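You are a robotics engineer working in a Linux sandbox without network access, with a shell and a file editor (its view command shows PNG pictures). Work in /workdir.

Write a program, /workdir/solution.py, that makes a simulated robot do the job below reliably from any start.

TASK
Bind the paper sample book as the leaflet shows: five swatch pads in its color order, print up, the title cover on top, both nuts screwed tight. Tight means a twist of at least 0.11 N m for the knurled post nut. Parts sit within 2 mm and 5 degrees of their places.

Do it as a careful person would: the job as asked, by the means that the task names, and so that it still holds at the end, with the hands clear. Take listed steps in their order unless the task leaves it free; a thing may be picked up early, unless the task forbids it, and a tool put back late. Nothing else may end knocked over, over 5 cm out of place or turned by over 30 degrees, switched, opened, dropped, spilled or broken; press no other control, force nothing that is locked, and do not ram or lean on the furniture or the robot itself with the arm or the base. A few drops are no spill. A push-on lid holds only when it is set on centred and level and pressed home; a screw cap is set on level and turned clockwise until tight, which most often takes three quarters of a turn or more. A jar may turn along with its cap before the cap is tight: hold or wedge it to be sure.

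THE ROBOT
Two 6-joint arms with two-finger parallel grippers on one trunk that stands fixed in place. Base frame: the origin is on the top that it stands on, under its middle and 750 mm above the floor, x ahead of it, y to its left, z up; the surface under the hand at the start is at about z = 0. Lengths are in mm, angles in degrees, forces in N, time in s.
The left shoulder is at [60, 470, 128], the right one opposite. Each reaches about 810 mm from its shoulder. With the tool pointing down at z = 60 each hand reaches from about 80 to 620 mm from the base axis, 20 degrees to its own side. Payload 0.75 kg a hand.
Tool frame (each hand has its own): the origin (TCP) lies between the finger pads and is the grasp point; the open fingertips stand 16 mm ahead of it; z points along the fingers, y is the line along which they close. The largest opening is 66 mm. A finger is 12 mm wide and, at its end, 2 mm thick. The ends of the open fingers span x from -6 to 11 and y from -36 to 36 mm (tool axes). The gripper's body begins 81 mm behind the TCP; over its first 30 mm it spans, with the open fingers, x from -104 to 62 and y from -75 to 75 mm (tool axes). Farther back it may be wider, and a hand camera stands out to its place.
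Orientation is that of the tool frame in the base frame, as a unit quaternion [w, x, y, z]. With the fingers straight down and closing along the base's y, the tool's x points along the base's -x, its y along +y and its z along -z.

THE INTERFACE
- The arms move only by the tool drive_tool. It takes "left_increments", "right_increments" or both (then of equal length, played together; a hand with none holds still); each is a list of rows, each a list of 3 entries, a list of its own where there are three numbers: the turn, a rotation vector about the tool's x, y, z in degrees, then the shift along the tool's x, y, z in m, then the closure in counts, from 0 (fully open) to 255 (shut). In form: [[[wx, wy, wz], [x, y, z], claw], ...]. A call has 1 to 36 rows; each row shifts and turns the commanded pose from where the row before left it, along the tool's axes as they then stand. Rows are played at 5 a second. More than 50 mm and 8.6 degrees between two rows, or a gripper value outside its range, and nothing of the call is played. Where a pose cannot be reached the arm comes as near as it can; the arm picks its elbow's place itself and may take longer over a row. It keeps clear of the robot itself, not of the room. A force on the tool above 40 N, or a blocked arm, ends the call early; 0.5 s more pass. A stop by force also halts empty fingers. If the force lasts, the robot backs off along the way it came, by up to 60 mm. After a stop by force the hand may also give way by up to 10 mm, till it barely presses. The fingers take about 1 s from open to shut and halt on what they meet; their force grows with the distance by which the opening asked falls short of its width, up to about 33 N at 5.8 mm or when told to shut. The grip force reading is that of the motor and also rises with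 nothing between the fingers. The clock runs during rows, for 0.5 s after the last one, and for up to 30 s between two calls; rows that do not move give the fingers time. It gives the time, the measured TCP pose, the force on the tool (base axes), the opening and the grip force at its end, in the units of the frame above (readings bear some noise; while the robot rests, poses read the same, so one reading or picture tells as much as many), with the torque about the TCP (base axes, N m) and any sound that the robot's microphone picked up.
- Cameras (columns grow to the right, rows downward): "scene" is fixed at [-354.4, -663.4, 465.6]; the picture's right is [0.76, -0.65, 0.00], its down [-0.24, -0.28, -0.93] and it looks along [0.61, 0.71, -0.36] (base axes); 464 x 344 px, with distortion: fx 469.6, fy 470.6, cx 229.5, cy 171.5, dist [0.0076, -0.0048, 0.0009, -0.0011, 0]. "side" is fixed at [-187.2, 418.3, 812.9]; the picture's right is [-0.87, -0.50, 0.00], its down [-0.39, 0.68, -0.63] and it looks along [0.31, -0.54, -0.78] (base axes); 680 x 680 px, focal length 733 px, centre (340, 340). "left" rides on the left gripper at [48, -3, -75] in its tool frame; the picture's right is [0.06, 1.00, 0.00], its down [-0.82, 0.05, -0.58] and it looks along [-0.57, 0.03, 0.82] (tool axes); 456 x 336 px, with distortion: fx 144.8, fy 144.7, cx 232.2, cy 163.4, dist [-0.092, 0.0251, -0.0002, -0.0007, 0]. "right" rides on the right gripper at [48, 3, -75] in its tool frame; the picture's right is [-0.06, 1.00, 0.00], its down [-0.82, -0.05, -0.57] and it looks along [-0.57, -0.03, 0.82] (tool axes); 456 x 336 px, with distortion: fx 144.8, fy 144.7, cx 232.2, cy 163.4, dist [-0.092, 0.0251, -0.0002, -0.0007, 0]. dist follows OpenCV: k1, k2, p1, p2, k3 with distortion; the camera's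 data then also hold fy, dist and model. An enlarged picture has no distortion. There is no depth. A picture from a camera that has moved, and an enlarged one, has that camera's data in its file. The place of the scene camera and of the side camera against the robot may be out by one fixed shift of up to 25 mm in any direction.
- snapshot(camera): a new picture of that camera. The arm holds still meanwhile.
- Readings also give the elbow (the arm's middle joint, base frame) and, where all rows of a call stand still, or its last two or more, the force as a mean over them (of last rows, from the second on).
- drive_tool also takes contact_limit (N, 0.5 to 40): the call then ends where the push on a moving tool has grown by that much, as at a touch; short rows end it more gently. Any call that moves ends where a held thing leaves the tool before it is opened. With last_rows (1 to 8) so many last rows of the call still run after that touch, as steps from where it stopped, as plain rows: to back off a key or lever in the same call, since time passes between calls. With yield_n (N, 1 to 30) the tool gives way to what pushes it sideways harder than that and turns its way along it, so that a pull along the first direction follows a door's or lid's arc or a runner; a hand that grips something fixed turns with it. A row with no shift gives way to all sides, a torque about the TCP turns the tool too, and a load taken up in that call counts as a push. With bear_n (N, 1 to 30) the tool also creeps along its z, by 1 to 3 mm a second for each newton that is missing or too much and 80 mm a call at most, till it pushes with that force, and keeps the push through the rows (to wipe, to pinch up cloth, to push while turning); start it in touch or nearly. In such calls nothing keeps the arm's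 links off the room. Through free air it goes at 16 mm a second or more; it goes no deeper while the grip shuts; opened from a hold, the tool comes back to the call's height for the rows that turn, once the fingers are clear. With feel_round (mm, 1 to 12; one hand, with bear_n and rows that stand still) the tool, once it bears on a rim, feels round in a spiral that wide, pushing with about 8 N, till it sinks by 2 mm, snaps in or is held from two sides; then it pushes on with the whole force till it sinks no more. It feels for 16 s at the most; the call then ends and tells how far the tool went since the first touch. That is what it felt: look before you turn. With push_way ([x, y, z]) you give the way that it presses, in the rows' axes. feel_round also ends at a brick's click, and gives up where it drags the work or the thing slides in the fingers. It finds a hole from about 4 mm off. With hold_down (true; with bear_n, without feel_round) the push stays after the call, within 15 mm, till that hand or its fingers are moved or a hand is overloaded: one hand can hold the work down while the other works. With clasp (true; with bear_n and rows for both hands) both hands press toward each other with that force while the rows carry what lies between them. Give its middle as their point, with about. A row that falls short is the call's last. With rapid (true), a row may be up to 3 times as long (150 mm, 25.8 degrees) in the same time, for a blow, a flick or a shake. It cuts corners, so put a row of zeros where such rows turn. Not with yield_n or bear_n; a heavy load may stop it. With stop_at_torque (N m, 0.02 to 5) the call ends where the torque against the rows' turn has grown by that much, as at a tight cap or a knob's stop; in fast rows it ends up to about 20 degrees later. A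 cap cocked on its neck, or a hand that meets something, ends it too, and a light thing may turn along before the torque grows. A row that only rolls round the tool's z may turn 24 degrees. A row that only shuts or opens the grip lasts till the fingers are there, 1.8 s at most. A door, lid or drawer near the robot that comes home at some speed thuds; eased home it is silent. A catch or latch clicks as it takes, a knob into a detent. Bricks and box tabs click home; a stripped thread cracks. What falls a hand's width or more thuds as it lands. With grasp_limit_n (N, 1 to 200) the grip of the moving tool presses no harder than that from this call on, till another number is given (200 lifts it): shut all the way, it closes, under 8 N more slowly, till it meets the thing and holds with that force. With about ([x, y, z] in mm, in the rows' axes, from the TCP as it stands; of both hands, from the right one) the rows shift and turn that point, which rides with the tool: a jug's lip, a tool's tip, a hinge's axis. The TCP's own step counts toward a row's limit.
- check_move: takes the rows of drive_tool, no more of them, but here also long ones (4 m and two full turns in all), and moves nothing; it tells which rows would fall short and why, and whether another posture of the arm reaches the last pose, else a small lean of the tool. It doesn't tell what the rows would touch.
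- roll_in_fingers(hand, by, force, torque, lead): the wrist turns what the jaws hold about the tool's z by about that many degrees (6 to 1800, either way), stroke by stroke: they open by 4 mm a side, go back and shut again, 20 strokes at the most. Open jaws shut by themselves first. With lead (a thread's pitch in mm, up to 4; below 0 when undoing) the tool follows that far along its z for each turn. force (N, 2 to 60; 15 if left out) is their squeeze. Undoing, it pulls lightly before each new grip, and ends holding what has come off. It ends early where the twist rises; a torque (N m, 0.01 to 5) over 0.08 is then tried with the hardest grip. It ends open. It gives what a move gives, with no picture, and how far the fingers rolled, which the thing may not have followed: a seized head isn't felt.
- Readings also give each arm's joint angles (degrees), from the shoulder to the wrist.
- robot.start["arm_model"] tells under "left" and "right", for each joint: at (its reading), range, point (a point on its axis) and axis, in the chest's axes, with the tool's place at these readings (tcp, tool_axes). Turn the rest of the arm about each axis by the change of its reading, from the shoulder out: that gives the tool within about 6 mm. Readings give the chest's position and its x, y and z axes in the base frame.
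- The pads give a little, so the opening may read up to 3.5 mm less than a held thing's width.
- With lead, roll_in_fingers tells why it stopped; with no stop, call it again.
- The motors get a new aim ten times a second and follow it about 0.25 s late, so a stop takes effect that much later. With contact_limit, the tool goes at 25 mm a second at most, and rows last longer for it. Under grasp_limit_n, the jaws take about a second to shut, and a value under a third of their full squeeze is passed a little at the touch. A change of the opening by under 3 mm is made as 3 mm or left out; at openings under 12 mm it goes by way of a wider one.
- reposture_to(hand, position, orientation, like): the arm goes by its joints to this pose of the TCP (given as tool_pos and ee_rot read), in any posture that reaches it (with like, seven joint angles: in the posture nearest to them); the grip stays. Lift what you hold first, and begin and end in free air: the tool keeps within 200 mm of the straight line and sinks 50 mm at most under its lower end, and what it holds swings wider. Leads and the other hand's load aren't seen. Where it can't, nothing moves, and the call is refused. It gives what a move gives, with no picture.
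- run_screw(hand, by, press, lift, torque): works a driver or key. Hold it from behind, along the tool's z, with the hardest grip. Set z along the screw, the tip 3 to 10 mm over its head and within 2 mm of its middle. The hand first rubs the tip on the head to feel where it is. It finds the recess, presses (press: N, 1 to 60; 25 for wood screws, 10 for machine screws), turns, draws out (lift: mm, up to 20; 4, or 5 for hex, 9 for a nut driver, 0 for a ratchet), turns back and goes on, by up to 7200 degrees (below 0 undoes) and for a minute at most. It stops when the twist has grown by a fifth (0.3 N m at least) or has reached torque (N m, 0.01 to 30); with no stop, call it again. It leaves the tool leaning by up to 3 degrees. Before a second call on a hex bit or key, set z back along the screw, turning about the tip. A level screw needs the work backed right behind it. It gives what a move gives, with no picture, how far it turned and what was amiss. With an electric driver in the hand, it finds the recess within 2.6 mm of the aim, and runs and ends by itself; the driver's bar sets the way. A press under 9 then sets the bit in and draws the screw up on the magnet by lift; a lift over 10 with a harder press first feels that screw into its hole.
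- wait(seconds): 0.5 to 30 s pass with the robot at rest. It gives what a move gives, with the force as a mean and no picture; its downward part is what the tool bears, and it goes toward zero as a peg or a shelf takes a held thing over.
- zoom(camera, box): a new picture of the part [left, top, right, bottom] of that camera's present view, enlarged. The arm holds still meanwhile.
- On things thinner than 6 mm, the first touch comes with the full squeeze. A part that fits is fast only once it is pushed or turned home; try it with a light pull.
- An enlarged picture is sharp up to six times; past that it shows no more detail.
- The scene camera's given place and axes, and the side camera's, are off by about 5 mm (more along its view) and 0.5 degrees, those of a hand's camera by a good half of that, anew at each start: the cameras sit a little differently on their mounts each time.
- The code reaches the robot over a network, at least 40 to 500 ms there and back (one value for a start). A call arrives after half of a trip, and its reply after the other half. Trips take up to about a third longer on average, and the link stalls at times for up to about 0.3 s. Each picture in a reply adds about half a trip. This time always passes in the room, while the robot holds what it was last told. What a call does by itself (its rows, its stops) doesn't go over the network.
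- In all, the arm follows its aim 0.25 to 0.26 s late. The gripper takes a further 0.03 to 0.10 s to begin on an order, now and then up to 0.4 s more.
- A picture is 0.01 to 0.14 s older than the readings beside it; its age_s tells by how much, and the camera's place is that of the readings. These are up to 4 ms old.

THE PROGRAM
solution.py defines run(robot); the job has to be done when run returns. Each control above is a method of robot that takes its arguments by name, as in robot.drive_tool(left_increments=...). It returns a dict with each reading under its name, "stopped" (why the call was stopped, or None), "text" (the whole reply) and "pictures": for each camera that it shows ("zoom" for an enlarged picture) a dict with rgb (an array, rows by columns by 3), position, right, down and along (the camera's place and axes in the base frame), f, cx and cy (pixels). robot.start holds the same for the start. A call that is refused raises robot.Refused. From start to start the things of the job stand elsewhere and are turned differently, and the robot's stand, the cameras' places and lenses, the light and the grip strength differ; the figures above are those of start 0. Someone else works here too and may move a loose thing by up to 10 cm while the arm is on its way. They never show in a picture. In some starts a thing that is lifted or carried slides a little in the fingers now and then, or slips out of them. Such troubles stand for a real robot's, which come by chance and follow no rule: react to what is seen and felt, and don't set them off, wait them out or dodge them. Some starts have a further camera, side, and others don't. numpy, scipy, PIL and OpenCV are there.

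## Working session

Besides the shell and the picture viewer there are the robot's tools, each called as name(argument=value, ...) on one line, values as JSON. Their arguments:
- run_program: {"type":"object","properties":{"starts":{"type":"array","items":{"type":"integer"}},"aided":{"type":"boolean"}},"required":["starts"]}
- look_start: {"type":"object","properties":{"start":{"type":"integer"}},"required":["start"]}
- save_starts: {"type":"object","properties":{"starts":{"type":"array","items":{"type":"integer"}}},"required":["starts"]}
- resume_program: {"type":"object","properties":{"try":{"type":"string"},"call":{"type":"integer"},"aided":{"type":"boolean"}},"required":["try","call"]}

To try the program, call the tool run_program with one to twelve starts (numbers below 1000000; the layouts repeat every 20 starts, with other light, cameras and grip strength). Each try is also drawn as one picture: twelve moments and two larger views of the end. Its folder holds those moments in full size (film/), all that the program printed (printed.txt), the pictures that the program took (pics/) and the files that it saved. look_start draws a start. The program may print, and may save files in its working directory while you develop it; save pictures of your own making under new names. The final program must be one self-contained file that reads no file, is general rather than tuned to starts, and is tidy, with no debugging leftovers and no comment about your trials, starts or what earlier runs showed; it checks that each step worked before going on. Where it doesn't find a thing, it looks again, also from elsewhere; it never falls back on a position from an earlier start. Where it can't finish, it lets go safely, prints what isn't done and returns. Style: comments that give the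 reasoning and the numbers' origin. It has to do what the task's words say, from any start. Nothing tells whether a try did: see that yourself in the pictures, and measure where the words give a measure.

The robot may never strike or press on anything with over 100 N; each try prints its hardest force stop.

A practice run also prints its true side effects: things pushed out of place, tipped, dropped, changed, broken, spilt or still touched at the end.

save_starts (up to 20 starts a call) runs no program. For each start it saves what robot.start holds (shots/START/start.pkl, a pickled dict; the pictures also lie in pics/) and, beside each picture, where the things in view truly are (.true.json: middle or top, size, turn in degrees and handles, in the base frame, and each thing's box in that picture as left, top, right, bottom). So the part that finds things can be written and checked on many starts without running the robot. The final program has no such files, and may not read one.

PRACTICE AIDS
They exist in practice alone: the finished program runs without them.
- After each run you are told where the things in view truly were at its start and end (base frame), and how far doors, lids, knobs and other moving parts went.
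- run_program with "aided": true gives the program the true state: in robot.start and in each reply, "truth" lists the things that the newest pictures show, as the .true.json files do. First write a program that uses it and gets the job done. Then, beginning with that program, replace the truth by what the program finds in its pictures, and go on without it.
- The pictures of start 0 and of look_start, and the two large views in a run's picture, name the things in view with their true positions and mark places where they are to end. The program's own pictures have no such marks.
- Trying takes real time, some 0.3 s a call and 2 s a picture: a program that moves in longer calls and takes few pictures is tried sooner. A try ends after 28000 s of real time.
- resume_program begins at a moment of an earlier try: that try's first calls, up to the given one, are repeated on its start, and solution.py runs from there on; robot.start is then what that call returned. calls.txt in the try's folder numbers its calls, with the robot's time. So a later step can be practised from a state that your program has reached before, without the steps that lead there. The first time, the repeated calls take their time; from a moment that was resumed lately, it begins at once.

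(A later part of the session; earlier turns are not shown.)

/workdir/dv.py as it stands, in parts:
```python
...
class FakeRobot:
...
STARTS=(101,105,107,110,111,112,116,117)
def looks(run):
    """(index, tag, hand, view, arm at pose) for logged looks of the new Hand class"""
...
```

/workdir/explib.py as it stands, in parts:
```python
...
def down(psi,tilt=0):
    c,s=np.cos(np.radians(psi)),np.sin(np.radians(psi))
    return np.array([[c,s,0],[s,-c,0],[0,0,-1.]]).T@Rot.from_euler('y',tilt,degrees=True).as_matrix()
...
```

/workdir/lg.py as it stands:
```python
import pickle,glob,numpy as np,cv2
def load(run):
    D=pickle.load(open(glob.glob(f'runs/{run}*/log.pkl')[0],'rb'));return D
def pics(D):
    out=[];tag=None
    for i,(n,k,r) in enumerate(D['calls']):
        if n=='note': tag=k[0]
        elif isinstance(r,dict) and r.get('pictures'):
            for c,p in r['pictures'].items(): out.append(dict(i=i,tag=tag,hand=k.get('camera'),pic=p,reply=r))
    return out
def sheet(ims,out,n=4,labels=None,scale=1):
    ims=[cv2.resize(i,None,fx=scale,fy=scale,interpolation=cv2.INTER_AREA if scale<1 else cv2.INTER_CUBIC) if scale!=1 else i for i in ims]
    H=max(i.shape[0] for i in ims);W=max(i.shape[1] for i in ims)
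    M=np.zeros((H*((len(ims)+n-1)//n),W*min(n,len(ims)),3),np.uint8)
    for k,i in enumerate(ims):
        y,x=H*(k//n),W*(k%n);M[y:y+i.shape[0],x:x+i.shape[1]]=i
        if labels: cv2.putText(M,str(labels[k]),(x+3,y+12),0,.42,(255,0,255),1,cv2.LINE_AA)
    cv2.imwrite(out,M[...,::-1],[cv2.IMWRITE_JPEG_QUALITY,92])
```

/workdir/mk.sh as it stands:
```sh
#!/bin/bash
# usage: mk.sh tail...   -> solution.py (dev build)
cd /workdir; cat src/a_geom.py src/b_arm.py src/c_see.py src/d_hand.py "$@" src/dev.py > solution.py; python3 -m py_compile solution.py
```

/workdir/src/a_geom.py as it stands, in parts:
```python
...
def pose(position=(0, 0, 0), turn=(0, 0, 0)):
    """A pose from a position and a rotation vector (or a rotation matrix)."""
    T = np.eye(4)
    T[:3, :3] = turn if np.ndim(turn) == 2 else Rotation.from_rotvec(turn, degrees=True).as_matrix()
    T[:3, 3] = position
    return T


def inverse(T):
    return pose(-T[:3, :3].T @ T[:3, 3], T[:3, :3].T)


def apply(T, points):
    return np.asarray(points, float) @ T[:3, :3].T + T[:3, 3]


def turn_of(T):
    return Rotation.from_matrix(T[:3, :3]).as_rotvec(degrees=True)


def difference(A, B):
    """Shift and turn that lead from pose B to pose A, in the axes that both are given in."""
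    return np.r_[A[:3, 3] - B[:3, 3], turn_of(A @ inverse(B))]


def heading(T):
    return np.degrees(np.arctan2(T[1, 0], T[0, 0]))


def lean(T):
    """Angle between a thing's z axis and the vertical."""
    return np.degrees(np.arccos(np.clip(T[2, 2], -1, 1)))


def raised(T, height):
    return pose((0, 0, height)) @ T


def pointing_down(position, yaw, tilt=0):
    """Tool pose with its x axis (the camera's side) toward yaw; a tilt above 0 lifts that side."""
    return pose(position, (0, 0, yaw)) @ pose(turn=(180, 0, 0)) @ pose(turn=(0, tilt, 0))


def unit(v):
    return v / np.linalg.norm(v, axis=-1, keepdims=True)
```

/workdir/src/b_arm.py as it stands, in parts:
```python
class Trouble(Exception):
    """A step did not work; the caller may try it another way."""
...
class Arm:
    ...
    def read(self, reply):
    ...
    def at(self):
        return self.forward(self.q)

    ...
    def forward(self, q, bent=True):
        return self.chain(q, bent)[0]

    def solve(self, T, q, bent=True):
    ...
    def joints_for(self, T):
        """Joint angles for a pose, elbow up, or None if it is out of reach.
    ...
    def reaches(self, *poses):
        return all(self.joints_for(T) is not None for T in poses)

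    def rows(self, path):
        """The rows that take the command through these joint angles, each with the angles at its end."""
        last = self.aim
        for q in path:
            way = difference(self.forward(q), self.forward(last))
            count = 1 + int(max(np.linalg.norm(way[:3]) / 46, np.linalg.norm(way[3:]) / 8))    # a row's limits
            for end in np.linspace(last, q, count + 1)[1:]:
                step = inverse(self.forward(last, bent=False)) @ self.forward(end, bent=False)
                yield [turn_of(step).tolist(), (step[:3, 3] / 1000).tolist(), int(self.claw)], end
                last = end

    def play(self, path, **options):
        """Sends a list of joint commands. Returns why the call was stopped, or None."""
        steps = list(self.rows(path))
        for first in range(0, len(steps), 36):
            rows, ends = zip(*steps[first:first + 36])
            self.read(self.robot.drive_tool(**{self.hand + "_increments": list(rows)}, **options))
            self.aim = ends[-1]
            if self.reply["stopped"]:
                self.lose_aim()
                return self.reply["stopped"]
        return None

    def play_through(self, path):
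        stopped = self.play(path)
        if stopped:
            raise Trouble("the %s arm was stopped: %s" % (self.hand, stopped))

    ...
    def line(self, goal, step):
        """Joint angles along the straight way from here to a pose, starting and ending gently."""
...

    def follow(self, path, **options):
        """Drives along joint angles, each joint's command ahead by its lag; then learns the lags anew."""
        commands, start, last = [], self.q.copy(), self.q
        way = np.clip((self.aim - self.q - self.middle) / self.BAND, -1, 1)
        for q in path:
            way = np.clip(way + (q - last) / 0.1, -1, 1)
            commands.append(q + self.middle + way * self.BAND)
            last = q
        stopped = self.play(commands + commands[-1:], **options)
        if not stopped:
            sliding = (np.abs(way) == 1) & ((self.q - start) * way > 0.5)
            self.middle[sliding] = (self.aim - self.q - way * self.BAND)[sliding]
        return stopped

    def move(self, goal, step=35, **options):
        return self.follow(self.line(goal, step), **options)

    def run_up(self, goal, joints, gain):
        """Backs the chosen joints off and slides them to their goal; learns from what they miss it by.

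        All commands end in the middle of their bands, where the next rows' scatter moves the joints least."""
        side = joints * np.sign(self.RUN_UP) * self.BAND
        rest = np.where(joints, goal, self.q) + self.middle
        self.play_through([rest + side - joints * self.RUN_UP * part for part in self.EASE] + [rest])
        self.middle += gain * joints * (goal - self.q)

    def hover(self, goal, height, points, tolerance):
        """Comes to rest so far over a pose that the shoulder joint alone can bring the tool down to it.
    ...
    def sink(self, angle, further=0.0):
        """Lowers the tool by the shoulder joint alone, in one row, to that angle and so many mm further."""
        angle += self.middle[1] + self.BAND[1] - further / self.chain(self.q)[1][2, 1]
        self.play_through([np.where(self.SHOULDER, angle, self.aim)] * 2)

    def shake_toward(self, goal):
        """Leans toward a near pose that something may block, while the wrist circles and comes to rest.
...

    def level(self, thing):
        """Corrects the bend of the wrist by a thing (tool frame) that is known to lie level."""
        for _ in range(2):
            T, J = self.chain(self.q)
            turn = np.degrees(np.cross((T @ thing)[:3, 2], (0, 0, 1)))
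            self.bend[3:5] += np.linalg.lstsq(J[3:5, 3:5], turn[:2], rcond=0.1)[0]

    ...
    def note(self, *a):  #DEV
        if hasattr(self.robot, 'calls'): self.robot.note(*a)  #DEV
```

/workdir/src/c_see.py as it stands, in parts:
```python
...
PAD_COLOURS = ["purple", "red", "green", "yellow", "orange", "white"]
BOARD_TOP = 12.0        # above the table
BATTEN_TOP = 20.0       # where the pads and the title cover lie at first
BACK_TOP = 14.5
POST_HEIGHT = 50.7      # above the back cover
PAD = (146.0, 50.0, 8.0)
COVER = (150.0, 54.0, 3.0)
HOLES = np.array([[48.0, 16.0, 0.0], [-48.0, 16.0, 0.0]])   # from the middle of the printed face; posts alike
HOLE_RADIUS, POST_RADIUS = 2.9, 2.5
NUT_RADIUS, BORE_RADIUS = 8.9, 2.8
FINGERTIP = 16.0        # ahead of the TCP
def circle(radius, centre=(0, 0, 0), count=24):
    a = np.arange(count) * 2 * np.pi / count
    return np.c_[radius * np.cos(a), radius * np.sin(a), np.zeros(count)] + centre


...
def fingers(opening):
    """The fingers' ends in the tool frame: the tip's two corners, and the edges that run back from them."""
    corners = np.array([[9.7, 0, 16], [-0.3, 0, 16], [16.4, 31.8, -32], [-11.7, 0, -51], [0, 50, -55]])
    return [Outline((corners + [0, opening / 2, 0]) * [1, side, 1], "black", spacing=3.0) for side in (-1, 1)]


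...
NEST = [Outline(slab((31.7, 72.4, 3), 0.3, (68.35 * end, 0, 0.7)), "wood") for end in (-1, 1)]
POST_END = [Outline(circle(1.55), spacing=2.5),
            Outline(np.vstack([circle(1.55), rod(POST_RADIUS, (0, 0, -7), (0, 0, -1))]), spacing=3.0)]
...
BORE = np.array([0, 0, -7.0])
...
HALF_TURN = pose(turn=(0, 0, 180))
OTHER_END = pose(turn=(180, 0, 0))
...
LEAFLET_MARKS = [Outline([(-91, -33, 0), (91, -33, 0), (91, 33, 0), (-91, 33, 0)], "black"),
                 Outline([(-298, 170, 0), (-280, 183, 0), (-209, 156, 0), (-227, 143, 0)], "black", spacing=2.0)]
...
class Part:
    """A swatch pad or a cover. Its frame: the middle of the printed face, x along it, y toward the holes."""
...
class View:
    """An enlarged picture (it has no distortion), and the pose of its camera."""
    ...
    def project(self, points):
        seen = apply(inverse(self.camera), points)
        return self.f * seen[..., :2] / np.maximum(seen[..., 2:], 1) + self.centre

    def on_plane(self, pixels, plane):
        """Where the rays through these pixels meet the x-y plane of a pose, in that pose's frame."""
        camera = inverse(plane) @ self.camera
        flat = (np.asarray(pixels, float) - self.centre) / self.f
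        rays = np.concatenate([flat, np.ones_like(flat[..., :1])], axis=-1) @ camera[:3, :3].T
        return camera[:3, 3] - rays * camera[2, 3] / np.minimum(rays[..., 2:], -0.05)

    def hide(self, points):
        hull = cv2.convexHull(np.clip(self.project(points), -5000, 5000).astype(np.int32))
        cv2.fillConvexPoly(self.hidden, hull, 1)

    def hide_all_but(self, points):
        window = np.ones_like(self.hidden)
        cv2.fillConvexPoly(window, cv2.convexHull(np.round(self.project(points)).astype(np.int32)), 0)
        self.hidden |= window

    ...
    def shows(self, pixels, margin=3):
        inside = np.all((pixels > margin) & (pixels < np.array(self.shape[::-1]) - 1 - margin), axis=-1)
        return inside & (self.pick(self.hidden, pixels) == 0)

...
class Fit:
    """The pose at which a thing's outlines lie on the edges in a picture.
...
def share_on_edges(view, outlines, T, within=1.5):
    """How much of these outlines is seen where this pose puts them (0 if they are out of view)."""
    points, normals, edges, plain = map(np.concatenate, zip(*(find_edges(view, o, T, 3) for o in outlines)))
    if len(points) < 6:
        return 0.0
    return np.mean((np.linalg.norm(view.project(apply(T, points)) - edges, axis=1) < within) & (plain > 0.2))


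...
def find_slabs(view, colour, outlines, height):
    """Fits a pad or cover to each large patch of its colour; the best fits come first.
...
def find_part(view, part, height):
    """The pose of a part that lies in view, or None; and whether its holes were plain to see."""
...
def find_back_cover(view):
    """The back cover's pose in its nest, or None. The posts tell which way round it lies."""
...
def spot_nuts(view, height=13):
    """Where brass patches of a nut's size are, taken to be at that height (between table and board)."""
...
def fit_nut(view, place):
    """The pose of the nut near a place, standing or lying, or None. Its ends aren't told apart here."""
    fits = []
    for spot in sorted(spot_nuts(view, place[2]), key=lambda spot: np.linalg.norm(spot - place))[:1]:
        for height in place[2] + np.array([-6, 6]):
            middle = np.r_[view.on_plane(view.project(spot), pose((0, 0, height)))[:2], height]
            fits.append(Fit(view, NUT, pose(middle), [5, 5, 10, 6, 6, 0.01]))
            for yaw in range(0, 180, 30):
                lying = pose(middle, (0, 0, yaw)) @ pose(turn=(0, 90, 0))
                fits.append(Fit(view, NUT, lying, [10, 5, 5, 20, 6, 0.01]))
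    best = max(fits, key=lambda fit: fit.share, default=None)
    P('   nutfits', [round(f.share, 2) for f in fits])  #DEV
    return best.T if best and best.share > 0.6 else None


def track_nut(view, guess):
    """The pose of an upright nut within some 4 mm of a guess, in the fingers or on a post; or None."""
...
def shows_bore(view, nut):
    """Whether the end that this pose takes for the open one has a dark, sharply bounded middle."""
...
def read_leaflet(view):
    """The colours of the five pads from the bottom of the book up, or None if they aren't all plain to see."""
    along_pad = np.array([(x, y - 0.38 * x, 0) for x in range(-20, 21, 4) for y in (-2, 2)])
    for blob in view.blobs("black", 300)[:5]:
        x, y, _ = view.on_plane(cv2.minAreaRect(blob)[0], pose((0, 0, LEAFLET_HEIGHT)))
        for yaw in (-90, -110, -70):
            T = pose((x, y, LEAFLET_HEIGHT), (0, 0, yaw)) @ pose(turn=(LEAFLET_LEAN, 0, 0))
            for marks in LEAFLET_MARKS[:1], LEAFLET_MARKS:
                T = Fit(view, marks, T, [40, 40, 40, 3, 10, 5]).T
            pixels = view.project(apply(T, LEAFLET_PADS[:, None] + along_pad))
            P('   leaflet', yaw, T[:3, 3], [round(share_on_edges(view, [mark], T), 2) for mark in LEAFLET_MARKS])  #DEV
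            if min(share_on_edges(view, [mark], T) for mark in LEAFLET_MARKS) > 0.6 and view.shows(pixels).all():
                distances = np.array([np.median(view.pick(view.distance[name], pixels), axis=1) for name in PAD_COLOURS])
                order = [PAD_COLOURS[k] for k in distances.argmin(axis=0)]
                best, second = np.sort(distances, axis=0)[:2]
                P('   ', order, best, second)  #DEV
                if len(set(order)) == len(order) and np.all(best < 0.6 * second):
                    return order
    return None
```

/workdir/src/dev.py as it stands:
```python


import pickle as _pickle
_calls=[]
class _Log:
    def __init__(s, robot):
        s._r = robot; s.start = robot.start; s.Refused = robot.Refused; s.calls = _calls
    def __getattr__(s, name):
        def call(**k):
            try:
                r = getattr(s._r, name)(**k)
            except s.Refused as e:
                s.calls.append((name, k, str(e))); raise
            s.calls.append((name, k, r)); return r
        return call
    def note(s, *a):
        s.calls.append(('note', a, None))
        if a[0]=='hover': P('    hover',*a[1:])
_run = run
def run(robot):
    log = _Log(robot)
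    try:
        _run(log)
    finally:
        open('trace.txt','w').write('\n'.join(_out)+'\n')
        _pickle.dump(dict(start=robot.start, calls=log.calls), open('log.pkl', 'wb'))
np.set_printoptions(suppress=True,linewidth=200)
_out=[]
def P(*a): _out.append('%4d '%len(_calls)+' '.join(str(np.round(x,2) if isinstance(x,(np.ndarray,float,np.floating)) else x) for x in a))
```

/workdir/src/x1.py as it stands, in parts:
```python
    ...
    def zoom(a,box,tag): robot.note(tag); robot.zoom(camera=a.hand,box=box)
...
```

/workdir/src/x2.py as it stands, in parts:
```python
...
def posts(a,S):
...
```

View /workdir/v/t1.jpg

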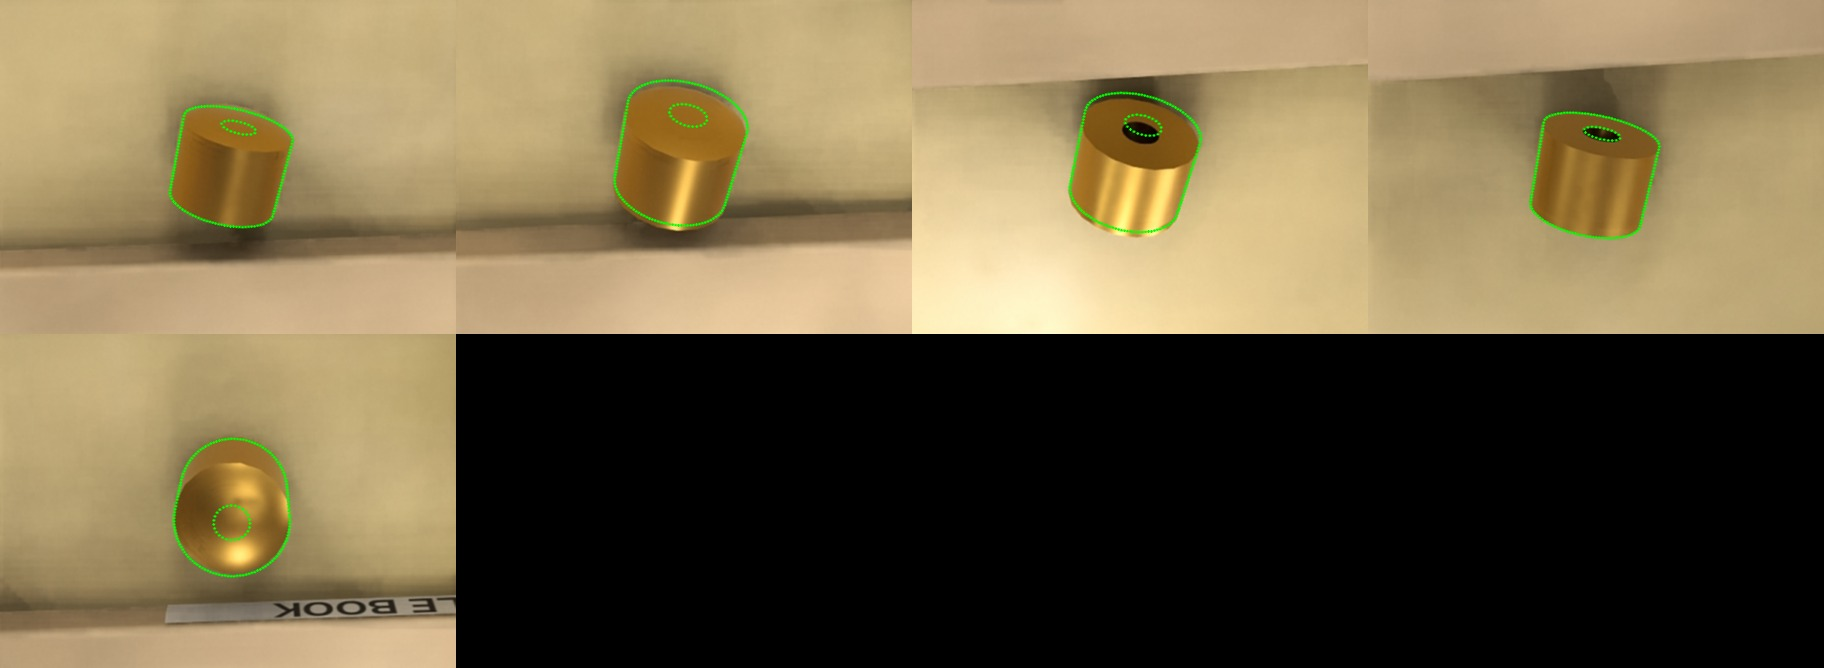

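```bash
cd /workdir && cp -r src src_ctx3 && python3 - <<'E'
s=open('src/c_see.py').read()
s=s.replace('''        for yaw in (-90, -110, -70):
''','''        for yaw in (-90, -110, -70) if np.hypot(x, y) < 1200 else ():
''')
s=s.replace('''            P('   leaflet', yaw, T[:3, 3], [round(share_on_edges(view, [mark], T), 2) for mark in LEAFLET_MARKS])  #DEV
''','')
s=s.replace("for mark in LEAFLET_MARKS) > 0.6 and","for mark in LEAFLET_MARKS) > 0.5 and")
s=s.replace("P('   nutfits', [round(f.share, 2) for f in fits])","P('    nutfit', best and best.share)")
open('src/c_see.py','w').write(s)

s=open('src/b_arm.py').read()
a=s.index('    def rows(self, path):');b=s.index('    def play(self, path')
s=s[:a]+'''    def row(self, start, end):
        step = inverse(self.forward(start, bent=False)) @ self.forward(end, bent=False)
        return [turn_of(step).tolist(), (step[:3, 3] / 1000).tolist(), int(self.claw)]

    def rows(self, path):
        """The rows that take the command through these joint angles, each with the angles at its end."""
        last = self.aim
        for q in path:
            way = difference(self.forward(q), self.forward(last))
            turn = max(np.linalg.norm(way[3:]), abs(q[5] - last[5]))
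            count = 1 + int(max(np.linalg.norm(way[:3]) / 46, turn / 8))    # a row's limits
            for end in np.linspace(last, q, count + 1)[1:]:
                yield self.row(last, end), end
                last = end

    def clears(self, T):
        """Whether the tool can come down to a pose without meeting the robot's own stand."""
        above, there = self.joints_for(raised(T, 90)), self.joints_for(raised(T, -8))
        if above is None or there is None:
            return False
        path = [*np.linspace(self.q, above, 4), there]
        rows = [self.row(start, end) for start, end in zip(path, path[1:])]
        return "fall short" not in self.robot.check_move(**{self.hand + "_increments": rows})["text"]

'''+s[b:]
a=s.index('    def follow(self, path');b=s.index('    def run_up(')
s=s[:a]+'''    def move(self, goal, step=35):
        """Drives straight to a pose in free air, each joint's command ahead by its lag; learns the lags anew."""
        commands, start, last = [], self.q.copy(), self.q
        way = np.clip((self.aim - self.q - self.middle) / self.BAND, -1, 1)
        for q in self.line(goal, step):
            way = np.clip(way + (q - last) / 0.1, -1, 1)
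            commands.append(q + self.middle + way * self.BAND)
            last = q
        self.play_through(commands + commands[-1:])
        sliding = (np.abs(way) == 1) & ((self.q - start) * way > 0.5)
        self.middle[sliding] = (self.aim - self.q - way * self.BAND)[sliding]

'''+s[b:]
s=s.replace('''    def level(self, thing):''','''    def touch_down(self, goal):
        """Lowers the tool toward a pose that may be 10 mm out, till it stays behind its command; then eases off."""
        for height in range(10, -15, -4):
            q = self.solve(raised(goal, height), self.q)
            self.play_through([q + self.middle + np.sign(q - self.q) * self.BAND] * 2)
            P('    touch', height, self.at[2, 3] - goal[2, 3], self.force)  #DEV
            if self.at[2, 3] - goal[2, 3] > height + 4.5:
                break
        self.ease_off()

    def ease_off(self):
        self.play_through([self.q + self.middle])

    def roll(self, by, step=8, **options):
        """Turns the last joint alone, clockwise from above. Returns why the call was stopped, or None."""
        joint = (np.arange(6) == 5) * np.sign(self.axes[5] @ self.tool[:3, 2])
        return self.play(np.linspace(self.aim, self.aim + by * joint, 2 + int(abs(by) / step))[1:], **options)

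    def level(self, thing):''')
open('src/b_arm.py','w').write(s)
E
cat > src/d_hand.py <<'E'


# ---------------------------------------------------------------- a hand with its camera

class Hand(Arm):
    """Things are measured in the tool frame and at close range, where the arm's own errors drop out."""

    NEAR = (70, 0, 396, 240)        # the part of the picture that shows a whole pad, in the fingers or under them
    CLEAR = 115.0                   # the TCP's height: posts 65, fingertips 16, sag and a pivoted load 34
    PARKED = (270, 270, 230, 90)    # x, y to its own side, z, yaw: out of the other arm's way, looking inward
    PAD_FORCE = 25                  # holds a pad against the 5 N pushes that bring it down the posts
    HARDEST = 200

    def __init__(self, robot, hand):
        super().__init__(robot, hand)
        picture = robot.start["pictures"][hand]
        axes = Rotation.from_matrix(np.transpose([picture["right"], picture["down"], picture["along"]]))
        self.mount = inverse(self.as_read) @ pose(picture["position"], axes.as_matrix())
        self.mount_known = False
        self.lens = picture
        self.taken_at = None        # the joint angles at which its load was picked up

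    def look(self, box=NEAR, tag=None):
        """An enlarged picture, with the fingers masked out."""
        if not self.rested:
            self.read(self.robot.wait(seconds=0.5))
            self.rested = True
        self.note(tag, self.q.copy(), self.bend.copy(), self.mount.copy(), self.width)  #DEV
        picture = self.robot.zoom(camera=self.hand, box=list(box))["pictures"]["zoom"]
        if not self.mount_known:
            # The camera sits some 3 mm off its given place; its own fingers show by how much.
            fit = Fit(View(picture, self.mount), fingers(self.width), np.eye(4), [3, 3, 3, 0.01, 0.01, 0.01])
            if fit.share > 0.8 and fit.count > 100:
                self.mount, self.mount_known = inverse(fit.T) @ self.mount, True
        view = View(picture, self.at @ self.mount)
        margin = 1.5 if self.mount_known else 6
        for finger in fingers(self.width - 2 * margin):
            view.hide(apply(self.at, finger.corners + [margin, 0, margin]))
        return view

    def look_closely(self, point, tag=None):
        """The sharpest enlargement (six times) round a point."""
        lens, seen = self.lens, apply(inverse(self.at @ self.mount), point)
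        flat = seen[:2] / seen[2]
        flat *= 1 + np.polyval([0.025, -0.092, 0], flat @ flat)     # the lens's k2 and k1
        size = np.array(lens["rgb"].shape[1::-1])
        corner = np.clip(lens["f"] * flat + [lens["cx"], lens["cy"]] - size / 12, 0, size * 5 / 6)
        return self.look(np.round(np.r_[corner, corner + size / 6]).astype(int).tolist(), tag)

    def levelled(self, T):
        """Takes a measured thing to lie level, which shows the wrist's bend; gives the thing's pose anew."""
        thing = inverse(self.at) @ T
        if lean(T) < 10:            # more than the arm's errors can explain
            self.level(thing)
        return self.at @ thing

    def station(self, x, y, z, yaw, tilt=0):
        """A pose that is given for the left hand, and mirrored for the right one."""
        return pointing_down((x, y * self.side, z), yaw * self.side, tilt)

    def distance_to(self, place):
        return np.linalg.norm((place - self.shoulder)[:2])

    def gets_to(self, T):
        return self.reaches(T, raised(T, self.CLEAR - T[2, 3]))

    def within_reach(self, T):
        """A pose for looking, drawn toward the shoulder if need be: a far thing's first sighting is rough."""
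        inward = unit((self.shoulder - T[:3, 3]) * [1, 1, 0])
        return next(filter(self.gets_to, (pose(inward * way) @ T for way in range(0, 61, 10))), T)

    def travel(self, goal):
        """Goes to a pose; further sideways only at a height where the fingers and their load clear the posts."""
        here = self.at
        way = difference(goal, here)
        if np.linalg.norm(way[:2]) > 12 or abs(way[5]) > 10:
            self.rise()
            if goal[2, 3] < self.CLEAR - 12:
                self.move(raised(goal, self.CLEAR - goal[2, 3]))
        self.move(goal, step=35 if self.at[2, 3] > 150 or np.linalg.norm(way[:2]) > 12 else 15)

    def rise(self):
        here = self.at
        if here[2, 3] < self.CLEAR - 12:
            self.move(self.within_reach(raised(here, self.CLEAR - here[2, 3])), step=15)

    def park(self):
        goal = self.station(*self.PARKED)
        if np.abs(difference(goal, self.at)).max() > 15:
            self.travel(goal)

    def shut_on(self, name, width, force):
        """Shuts the fingers on a thing of that width; the pads give, so the opening reads up to 3.5 mm less."""
        self.grip(0, force)
        self.taken_at = self.q.copy()
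        P('  grip', self.width, self.reply[self.hand + '_grip_force'])  #DEV
        if not width - 5 < self.width < width + 2:
            raise Trouble("the fingers missed the " + name)

    def release(self):
        self.taken_at = None
        if self.claw == 255:
            self.grip(min(self.width + 20, self.OPENING))

    def let_go(self):
        """After a mishap: puts a load back where it came from, and rises with open fingers."""
        if self.taken_at is not None and self.width > 5 and np.abs(self.q - self.taken_at).max() > 0.5:
            try:
                origin = self.forward(self.taken_at)
                self.travel(raised(origin, 14))
                self.touch_down(origin)
            except Trouble as trouble:
                print("While putting a thing back:", trouble)
        self.release()
        self.rise()
        if self.claw:
            self.grip(self.OPENING)

    def holding(self, part, guess):
        """The pose of a part in the fingers (tool frame); it may have slid or pivoted since the guess."""
        if self.width > part.size[1] - 5:
            view = self.look(tag='held')
            for slid in ((0, 0), (8, 0), (-8, 0), (0, 12), (0, -12), (0, 25), (0, -25)):
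                start = self.at @ pose((slid[0], 0, 0)) @ guess @ pose(turn=(0, slid[1], 0))
                fit = Fit(view, part.body, start, [5, 2, 4, 2, 6, 2])
                fit = Fit(view, part.body + part.holes, fit.T, [3] * 6, (7, 4, 2.5, 2.5))
                if fit.share > 0.7 and share_on_edges(view, part.holes, fit.T) > 0.4:
                    P('    held', fit.share, difference(inverse(self.at) @ fit.T, guess), self.width)  #DEV
                    return inverse(self.at) @ fit.T
        raise Trouble("the %s is not in the fingers" % part.name)

    def holding_nut(self, guess):
        """The same for an upright nut."""
        if self.width > 2 * NUT_RADIUS - 5:
            nut = track_nut(self.look_closely(apply(self.at, guess[:3, 3]), 'heldnut'), self.at @ guess)
            if nut is not None:
                P('    heldnut', (inverse(self.at) @ nut)[:3, 3], lean(nut), self.width)  #DEV
                return inverse(self.at) @ nut
        raise Trouble("the nut is not in the fingers")

    def pick(self, part, T, grasp):
        """Finds a part near pose T, and grips it at that pose of its frame. Returns its pose in the fingers."""

        def over():     # in the last joint's gap of 18 degrees the fingers have to turn the part a little
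            poses = [T @ pose(turn=(0, 0, turn)) @ grasp for turn in (0, 10, -10)]
            return next(filter(self.gets_to, poses), poses[0])

        for _ in range(6):
            self.travel(self.within_reach(raised(over(), 52)))
            view = self.look(tag='part')
            found, holes_seen = find_part(view, part, T[2, 3])
            if found is None:
                break
            if holes_seen:
                found = self.levelled(Fit(view, part.body + part.holes, found, [3] * 6, (4, 2.5, 2.5)).T)
            change, T = difference(found, T), found
            P('  part', change, holes_seen)  #DEV
            if holes_seen and np.linalg.norm(change[:2]) < 14 and abs(change[5]) < 10:
                angle = self.hover(over(), 14, HOLES * [1, 0, 0], 1.5)
                fit = Fit(self.look(tag='still'), part.body, T, [4, 4, 4, 2, 2, 3])     # someone may have moved it
                P('  still', fit.share, difference(fit.T, T))  #DEV
                if fit.share > 0.65 and np.linalg.norm(difference(fit.T, T)[:2]) < 5:
                    self.sink(angle, T[2, 3] - fit.T[2, 3])
                    self.shut_on(part.name, part.size[1], self.PAD_FORCE)
                    return inverse(grasp)
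        raise Trouble("the %s is not where it was seen" % part.name)
E
cat > src/e_book.py <<'E'


# ---------------------------------------------------------------- the book

class Book:
    """The back cover and what lies on it. Its frame is the back cover's, like that of a part."""

    def __init__(self):
        self.parts, self.sighting = [], None
        self.measured = {}      # for each hand: the pose as that hand finds it, and the hand's bend there
        self.measured_by = None

    @property
    def height(self):
        return sum(part.thickness for part in self.parts)

    def find(self, view):
        """The book's pose in a picture, or None."""
        if not self.parts:
            return find_back_cover(view)
        top = self.parts[-1]
        for fit in find_slabs(view, top.colour, top.body, BACK_TOP + self.height):
            T = fit.T @ pose((0, 0, -self.height))
            return max((T, T @ HALF_TURN), key=lambda T: T[:3, 0] @ self.sighting[:3, 0])
        return None

    def start_from(self, sighting):
        self.sighting = pose((*sighting[:2, 3], BACK_TOP), (0, 0, heading(sighting)))
        self.measured, self.measured_by = {}, None

    def pose_for(self, hand):
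        if hand not in self.measured:
            return self.sighting
        T, bend = self.measured[hand]
        hand.bend = bend.copy()
        return T

    def grasp(self, hand):
        """The tool's pose in a part's frame: across its middle, the camera toward the arm's own side.

        The fingertips reach 8 mm down: to the underside of a pad, and 3 mm short of the board for the
        thin cover. The fingers' middle is 2.5 mm off the TCP."""
        toward_arm = self.sighting[:3, 0] @ (hand.shoulder - self.sighting[:3, 3]) > 0
        return pose((0, 0, FINGERTIP - 8), (0, 0, 0 if toward_arm else 180)) @ pose((-2.5, 0, 0), (180, 0, 0))

    def look_at(self, hand, extra=0):
        """Brings the empty hand to where it will hold the next part over the posts, and looks down."""
        for extra in (extra,) if hand in self.measured else (35, extra):
            hand.travel(hand.within_reach(self.pose_for(hand) @ pose((0, 0, POST_HEIGHT + 17 + extra)) @ self.grasp(hand)))
            view = hand.look(tag='stack')
            if hand not in self.measured:
                T = self.find(view)
                if T is None or T[:3, 0] @ self.sighting[:3, 0] < 0:
                    raise Trouble("the book is not where it was seen")
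                self.measured[hand] = hand.levelled(T), hand.bend.copy()
        return view

    def post_ends(self, hand, view):
        """The book's frame raised to the posts' tips, as its top shows it."""
        # A single pad is hard to tell from the back cover's rim round it, but it leaves the nest in view.
        outlines, height = (self.parts[-1].body, self.height) if len(self.parts) > 1 else (NEST, 0)
        fit = Fit(view, outlines, self.pose_for(hand) @ pose((0, 0, height)), [5, 5, 3, 2, 2, 3])
        P('  top', fit.share)  #DEV
        if fit.share < 0.5:
            raise Trouble("the top of the book does not look as it should")
        return hand.levelled(fit.T) @ pose((0, 0, POST_HEIGHT - height))

    def measure(self, hand, view):
        """Finds the book's pose anew: height and lean from its top, place and heading from the posts' tips."""
        ends = self.post_ends(hand, view)
        tips = np.array([hole + find_tip(hand, ends @ pose(hole)) for hole in HOLES])
        # The tips are 96 mm apart; that tells how far along their lines of sight they lie.
        camera = apply(inverse(ends), view.camera[:3, 3])
        tips = camera + (tips - camera) * 96 / np.linalg.norm(tips[0] - tips[1])
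        x, y, _ = tips[0] - tips[1]
        change = pose(tips.mean(axis=0), (0, 0, np.degrees(np.arctan2(y, x)))) @ pose(-HOLES.mean(axis=0))
        P('  book', difference(change, np.eye(4)), hand.bend[3:5])  #DEV
        if np.abs(difference(change, np.eye(4))).max() < 3:     # else a gleam was taken for a tip
            ends = ends @ change
        self.measured[hand], self.measured_by = (ends @ pose((0, 0, -POST_HEIGHT)), hand.bend.copy()), hand

    def tip_through_hole(self, hand, part, held, T):
        """How far the near post truly is from where pose T has it; the load bends the wrist by 0.7 mm or so."""
        hole = max(HOLES, key=lambda hole: apply(held, hole)[0])
        view = hand.look_closely(apply(hand.at @ held, hole), 'through')
        for depth in (0, part.thickness):       # only what shows through both ends of the hole counts
            view.hide_all_but(apply(hand.at @ held, circle(HOLE_RADIUS - 0.35, hole - [0, 0, depth])))
        tip = T @ pose(hole + [0, 0, POST_HEIGHT])
        shift, score = search(view, POST_END, tip, 16)
        off = tip[:3, :3] @ view.on_plane(view.project(tip[:3, 3]) + shift, tip)
        P('  through', score, off)  #DEV
        return off if score > 0.1 else np.zeros(3)

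    def thread(self, hand, part, held):
        """Sets a held part on both posts. Returns its pose in the fingers."""
        hand.rise()
        T, mouths = self.pose_for(hand), HOLES - [0, 0, part.thickness]
        on_tips = pose((0, 0, POST_HEIGHT + part.thickness))
        hand.travel(raised(T @ on_tips @ inverse(held), 25))
        for _ in range(3):
            held = hand.holding(part, held)
            # The chamfer takes a hole that is up to 1.4 mm off.
            hand.hover(T @ on_tips @ inverse(held), 4, apply(held, mouths), 1.0)
            held = hand.holding(part, held)
            T = pose(self.tip_through_hole(hand, part, held, T)) @ T
            angle = hand.hover(T @ on_tips @ inverse(held), 4, apply(held, mouths), 0.45)
            hand.sink(angle, 6)
            held = hand.holding(part, held)
            depths = POST_HEIGHT - apply(inverse(T) @ hand.at @ held, mouths)[:, 2]
            P('  sunk', depths, difference(inverse(T) @ hand.at @ held, on_tips))  #DEV
            if depths.min() > 2.0:
                self.measured[hand] = T, hand.bend.copy()
                return held
            hand.move(raised(hand.at, 20))
        raise Trouble("the holes of the %s missed the posts" % part.name)

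    def lower(self, hand, part, held):
        """Brings a threaded part down and lets go.

        The holes' rims can catch where the thread ends, and a hard push then wedges the part; so it goes
        in steps of 7 mm, which push with about 5 N, and is shaken on the way."""
        hand.taken_at = None        # from here on the posts keep it
        place, stalls = self.pose_for(hand) @ pose((0, 0, self.height + part.thickness)), 0
        while stalls < 4:
            goal = place @ inverse(held)
            gap = (hand.at - goal)[2, 3]
            if gap < 0.5 or (gap < 2 and stalls):
                break
            hand.shake_toward(raised(goal, gap - 7))
            P('    step', gap, difference(hand.at, goal), hand.force)  #DEV
            if (hand.at - goal)[2, 3] > gap - 2:
                stalls += 1
                held = hand.holding(part, held)
        hand.release()

    def seat(self, hand, part, extra=0):
        """Checks that a part lies flat on the one below; one that hangs on the posts is taken and lowered again."""
        place = pose((0, 0, self.height + part.thickness))
        for _ in range(5):
            view = self.look_at(hand, extra)
            T = self.pose_for(hand)
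            fits = [Fit(view, part.body, T @ raised(place, gap), [2, 2, 10, 4, 4, 1])
                    for gap in np.arange(0, POST_HEIGHT - self.height, 10)]
            fit = max(fits, key=lambda fit: fit.share)
            off = apply(inverse(T @ place) @ fit.T, HOLES) - HOLES
            P('  seat', fit.share, off.ravel(), difference(fit.T, T @ place)[3:])  #DEV
            if fit.share < 0.6 or np.abs(off[:, :2]).max() > 5:
                raise Trouble("the %s is not on the posts" % part.name)
            if extra:
                extra = 0
            elif off[:, 2].max() < (2 if self.parts else 4.5):      # the first pad's edge blurs with the cover's
                self.parts.append(part)
                self.measured_by = None
                return self.measure(hand, view)
            else:
                grasp = fit.T @ raised(self.grasp(hand), 2)
                hand.sink(hand.hover(grasp, 14, HOLES * [1, 0, 0], 1.5))
                held = inverse(hand.at) @ fit.T
                hand.shut_on(part.name, part.size[1], hand.PAD_FORCE)
                hand.taken_at = None
                self.lower(hand, part, hand.holding(part, held))
        raise Trouble("the %s hangs on the posts" % part.name)


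def find_tip(hand, tip):
    """How far a post's tip lies from that pose, in its level plane; nothing if the tip isn't plain to see."""
    view = hand.look_closely(tip[:3, 3], 'post')
    shift, score = search(view, POST_END, tip, 26)
    P('    tip', score, shift)  #DEV
    return view.on_plane(view.project(tip[:3, 3]) + shift * (score > 0.35), tip)
E
cat > src/f_nut.py <<'E'


# ---------------------------------------------------------------- the nuts

NUT_IN_TOOL = np.array([1.0, 0, 12.5])      # near the axis of the last joint; the fingertips stay 3.5 mm clear


def nut_grasp(place, yaw, tilt=0):
    return pointing_down(place, yaw, tilt) @ pose(-NUT_IN_TOOL)


def bore_heading(nut):
    return np.degrees(np.arctan2(-nut[1, 2], -nut[0, 2]))


def is_lying(nut):
    return abs(nut[2, 2]) < 0.7


def examine_nut(hand, place, yaw):
    """Finds the nut near a place from above, and which end its bore is at. Returns its pose."""
    end_on = False
    for _ in range(6):
        # A lying nut is looked at along its axis, from 20 mm further back, so that one end shows.
        hand.travel(hand.within_reach(pointing_down(place + (0, 0, 80), yaw) @ pose((20 * end_on, 0, 0))))
        spots = spot_nuts(hand.look(tag='nutwide'), place[2])
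        if not spots:
            break
        last, place = place, min(spots, key=lambda spot: np.linalg.norm(spot - place))
        P('  spot', place, len(spots))  #DEV
        if np.linalg.norm(place - last) < 20:
            view = hand.look_closely(place, 'nut')
            nut = fit_nut(view, place)
            if nut is None:
                break
            if apply(inverse(nut), view.camera[:3, 3])[2] > 0:
                nut = nut @ OTHER_END
            if end_on or not is_lying(nut):
                return nut if shows_bore(view, nut) else nut @ OTHER_END
            place, end_on = nut[:3, 3], True
            yaw = bore_heading(nut) + 180 * (not hand.clears(nut_grasp(place, bore_heading(nut))))
    raise Trouble("no nut is where one was seen")


def take_nut(hand, nut, yaw, tilt):
    """Grips a nut by its knurl, with a last look from close by. Returns its pose in the fingers."""
    hand.grip(38)
    hand.travel(raised(nut_grasp(nut[:3, 3], yaw, tilt), 30))
    hand.hover(nut_grasp(nut[:3, 3], yaw, tilt), 18, [NUT_IN_TOOL], 2.0)
    seen = fit_nut(hand.look_closely(nut[:3, 3], 'nutnear'), nut[:3, 3])
    P('  near', None if seen is None else (seen - nut)[:3, 3])  #DEV
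    if seen is None or np.linalg.norm((seen - nut)[:3, 3]) > 15:
        raise Trouble("the nut has moved")
    hand.sink(hand.hover(nut_grasp(seen[:3, 3], yaw, tilt), 18, [NUT_IN_TOOL], 1.0))
    held = inverse(hand.at) @ pose(seen[:3, 3], nut[:3, :3])
    held[1, 3] = 0
    hand.shut_on("nut", 2 * NUT_RADIUS, hand.HARDEST)
    hand.rise()
    return held


class Post:
    """A post as one hand finds it in the posture for screwing (another posture shifts it by millimetres).

    A nut rests 3.3 mm deep on the post, and is home at 7.7 mm, after 5.5 turns of 0.8 mm."""

    STROKE = 180
    RUNNING, TIGHT = 0.12, 0.16     # N m beyond the joint's friction; the task asks for 0.11

    def __init__(self, book, hand, hole):
        self.hand, self.length = hand, POST_HEIGHT - book.height
        if hand not in book.measured:
            book.look_at(hand)
        hand.travel(self.station(book, hand, hole, book.pose_for(hand)))
        ends = book.post_ends(hand, hand.look(tag='top'))
        self.tip, self.bend = ends @ pose(hole), hand.bend.copy()
        self.upright = pose(turn=(ends @ book.grasp(hand))[:3, :3])
        self.nut = track_nut(hand.look_closely(self.tip[:3, 3], 'bare'), raised(self.tip, 1.5))
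        if self.nut is None:
            self.tip = self.tip @ pose(find_tip(hand, self.tip))

    @staticmethod
    def station(book, hand, hole, T):
        """The tool's pose for looking at a post."""
        return T @ pose(hole + [0, 0, POST_HEIGHT + 43], book.grasp(hand)[:3, :3])

    def depth(self, nut):
        return -apply(inverse(self.tip) @ nut, BORE)[2]

    def set_nut(self, held):
        """Sets a held nut on the post, and starts its thread before letting go."""
        hand = self.hand
        hand.bend = self.bend.copy()

        def on_tip():
            return pose(self.tip[:3, 3]) @ self.upright @ pose(-apply(held, BORE))

        hand.travel(raised(on_tip(), 30))
        for _ in range(4):
            held = hand.holding_nut(held)
            hand.hover(on_tip(), 26, apply(held, [BORE]), 1.0)      # from here the tip shows beside the nut
            self.tip = self.tip @ pose(find_tip(hand, self.tip))
            hand.sink(hand.hover(on_tip(), 4, apply(held, [BORE]), 0.5), 5)
            hand.shake_toward(raised(on_tip(), -7))
            held = hand.holding_nut(held)
            P('  on post', self.depth(hand.at @ held), apply(inverse(self.tip) @ hand.at @ held, BORE), hand.force)  #DEV
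            if self.depth(hand.at @ held) > 1.8:
                hand.taken_at, self.nut = None, hand.at @ held
                hand.roll(120)
                return hand.ease_off()
            hand.move(raised(hand.at, 30))
        raise Trouble("the nut's bore missed the post")

    def regrip(self):
        """Opens, turns back, and shuts on the nut again with the last joint's axis on the post's."""
        hand = self.hand
        hand.grip(34)
        back = self.upright @ pose(turn=(0, 0, -45))
        goal = pose((*self.nut[:2, 3], self.tip[2, 3] - self.length + FINGERTIP + 3)) @ back
        if hand.at[2, 3] > goal[2, 3] + 15:
            hand.travel(raised(goal, 18))
        else:
            hand.roll((hand.joints_for(goal) - hand.q)[5] * np.sign(hand.axes[5] @ hand.tool[:3, 2]))
        nut = track_nut(hand.look_closely(self.nut[:3, 3], 'open'), self.nut)
        if nut is None:
            raise Trouble("the nut is not on the post")
        self.nut, goal[:2, 3] = pose(nut[:3, 3]), nut[:2, 3]
        P('  nut at', nut[:3, 3], 'depth', self.depth(nut), 'in tool', (inverse(hand.at) @ nut)[:3, 3])  #DEV
        hand.hover(goal @ pose((-0.5, 0, 0)), 0, [NUT_IN_TOOL], 0.9)
        hand.grip(0, hand.HARDEST)

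    def screw(self):
        hand = self.hand
        for _ in range(20):
            self.regrip()
            q = hand.q[5]  #DEV
            stopped = hand.roll(self.STROKE, stop_at_torque=self.RUNNING)
            P('  roll', hand.q[5] - q, 'lag', hand.aim[5] - hand.q[5], 'M', hand.reply[hand.hand + '_moment'], hand.force, hand.width, hand.reply[hand.hand + '_grip_force'], stopped)  #DEV
            if stopped and self.depth(self.nut) > self.length - 2:
                break
        else:
            raise Trouble("the nut does not get tight")
        self.regrip()
        for k in range(14):  #DEV
            q = hand.q[5]  #DEV
            hand.roll(1.5); hand.read(hand.robot.wait(seconds=0.5))  #DEV
            P('  slow', hand.q[5] - q, 'lag', hand.aim[5] - hand.q[5], 'M', hand.reply[hand.hand + '_moment'], hand.width, [l for l in hand.reply['text'].split('\n') if 'sound' in l or 'hear' in l])  #DEV
        self.regrip()
        q = hand.q[5]  #DEV
        stopped = hand.roll(30, 1.5, stop_at_torque=self.TIGHT)
        P('  last', hand.q[5] - q, stopped)  #DEV
        hand.grip(34)
        hand.look_closely(self.nut[:3, 3], 'end')  #DEV
        hand.let_go()
E
cat > src/g_job.py <<'E'


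# ---------------------------------------------------------------- the job

class Job:
    ATTEMPTS = 6
    # Where a hand looks from (as for Hand.station): over its own half, the middle, back at the robot, ahead.
    LOOKOUTS = [Hand.PARKED, (220, 110, 200, 90), (190, 170, 200, 0), (280, 170, 230, 180)]
    READING = [(260, 100, 220, 165, -45), (270, 160, 220, 180, -45), (280, 140, 250, 150, -45)]

    def __init__(self, robot):
        self.robot, self.book = robot, Book()
        self.hands = [Hand(robot, "right"), Hand(robot, "left")]
        self.hand = self.hands[0]       # the one at work; the other is parked
        self.survey = []                # the first picture of each hand
        self.cleared = []               # bare spots of the board, where parts have lain
        self.no_nut = []                # places where something else looked like a nut
        self.to_do = ["reading the leaflet", "the five pads", "the title cover", "one nut", "the other nut"]

    def do(self):
        for hand in self.hands:
            hand.park()
        self.survey = [hand.look(tag='survey') for hand in self.hands]
        order = self.insist(lambda again: self.search("the leaflet", read_leaflet, self.READING))
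        print("The leaflet's order, from the bottom up:", ", ".join(order))
        parts = [Part(colour + " pad", colour, PAD) for colour in order] + [Part("title cover", "navy", COVER)]
        self.to_do[:3] = ["the " + part.name for part in parts]
        self.book.start_from(self.sighting("the back cover", self.book.find, False))
        for part in parts:
            P(part.name, self.hand.reply['clock'])  #DEV
            self.insist(lambda again: part in self.book.parts or self.add(part, again))
            self.to_do.pop(0)
        # A post that only one hand reaches comes first, while that hand has the choice of the nuts.
        for hole in sorted(HOLES, key=lambda hole: (len(self.hands_for(hole)), self.nuts_at_hand(hole))):
            P('post', hole, self.hand.reply['clock'])  #DEV
            self.insist(lambda again: self.fasten(hole))
            self.to_do.pop(0)

    def insist(self, step):
        for attempt in range(self.ATTEMPTS):
            try:
                return step(attempt > 0)
            except (Trouble, self.robot.Refused) as trouble:
                print("A step has to be done again:", trouble)
                P('TROUBLE', trouble)  #DEV
                self.hand.let_go()
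        raise Trouble("no success in %d attempts" % self.ATTEMPTS)

    def use(self, hand):
        if hand is not self.hand:
            self.hand.park()
        self.hand = hand
        return hand

    def search(self, what, finder, lookouts=LOOKOUTS):
        """Looks from one place after another till the finder has found something."""
        for lookout in lookouts:
            for hand in sorted(self.hands, key=lambda hand: hand is not self.hand):
                if hand.reaches(hand.station(*lookout)):
                    self.use(hand).travel(hand.station(*lookout))
                    found = finder(hand.look(tag='search'))
                    if found is not None:
                        return found
        raise Trouble(what + " is nowhere to be seen")

    def sighting(self, what, finder, anew):
        found = [T for T in map(finder, [] if anew else self.survey) if T is not None]
        return found[0] if found else self.search(what, finder)

    def add(self, part, again):
        """Puts the next part on the book."""
        book = self.book

        def finder(view):       # a part that has fallen may lie on the book
            found = (find_part(view, part, height)[0] for height in (BATTEN_TOP + part.thickness, 60))
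            return next((T for T in found if T is not None), None)

        T = self.sighting("the " + part.name, finder, again)
        T = pose((*T[:2, 3], max(T[2, 3], BATTEN_TOP + part.thickness)), (0, 0, heading(T)))
        P('  sighted', T[:3, 3], heading(T))  #DEV
        if book.measured_by and np.linalg.norm((T - book.sighting)[:2, 3]) < 80:
            hand = self.use(book.measured_by)
        else:
            if again:
                book.start_from(self.search("the book", book.find))
            hand = self.use(min(self.hands, key=lambda hand: hand.distance_to(T[:3, 3])))
            if book.measured_by is not hand:
                book.measure(hand, book.look_at(hand))
        held = hand.pick(part, T, book.grasp(hand))
        if not again:
            self.cleared.append(np.r_[(hand.at @ held)[:2, 3], BOARD_TOP + 8])
        try:
            book.lower(hand, part, book.thread(hand, part, held))
        except Trouble as trouble:      # it may have dropped onto the posts all the same
            print("A mishap on the way to the book:", trouble)
            P('TROUBLE', trouble)  #DEV
            hand.let_go()
            return book.seat(hand, part, 35)
        book.seat(hand, part)

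    def hands_for(self, hole):
        T = self.book.sighting
        return [hand for hand in self.hands
                if hand.gets_to(Post.station(self.book, hand, hole, self.book.measured.get(hand, [T])[0]))]

    def nuts_at_hand(self, hole):
        return sum(hand.gets_to(nut_grasp(place, self.across))
                   for hand in self.hands_for(hole) for view in self.survey for place in self.loose_nuts(view) or [])

    @property
    def across(self):
        """The yaw for taking a nut: the fingers close along the board's edge, the camera is toward the robot."""
        return heading(self.book.sighting) + 90 * np.sign(self.book.sighting[:3, 1] @ -self.book.sighting[:3, 3])

    def loose_nuts(self, view):
        """The places of the nuts in a picture that aren't on a post, or None."""
        top, found = raised(self.book.sighting, POST_HEIGHT), []
        for place in spot_nuts(view):
            on_book = view.on_plane(view.project(place), top)
            if (np.linalg.norm(HOLES - on_book, axis=1).min() > 25
                    and all(np.linalg.norm(place - other) > 25 for other in self.no_nut)
                    and min(hand.distance_to(place) for hand in self.hands) < 620):
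                found.append(place)
        return found or None

    def fasten(self, hole):
        """Fetches a nut for a post, unless it has one, and screws it tight."""
        hands = self.hands_for(hole)
        if not hands:
            raise Trouble("no hand reaches the post")
        hand = self.use(min(hands, key=lambda hand: hand is not self.hands[0]))
        post = Post(self.book, hand, hole)
        if post.nut is None:
            place = min(self.search("a nut", self.loose_nuts), key=hand.distance_to)
            post.set_nut(self.fetch_nut(hand, place))
        post.screw()

    def fetch_nut(self, taker, place):
        """Ends with a nut in the taker's fingers, gripped from straight above, its bore down.

        Any other nut is carried to a bare spot first; there it is tipped by 75 degrees at a time (the gripper's
        body allows +30 to -45), and falls the rest of a quarter turn by itself."""
        yaw = self.across
        for _ in range(8):
            hand = self.use(next((hand for hand in [taker] + self.hands if hand.gets_to(nut_grasp(place, yaw))), taker))
            nut = examine_nut(hand, place, yaw)
            place, upright = nut[:3, 3], lean(nut) < 45
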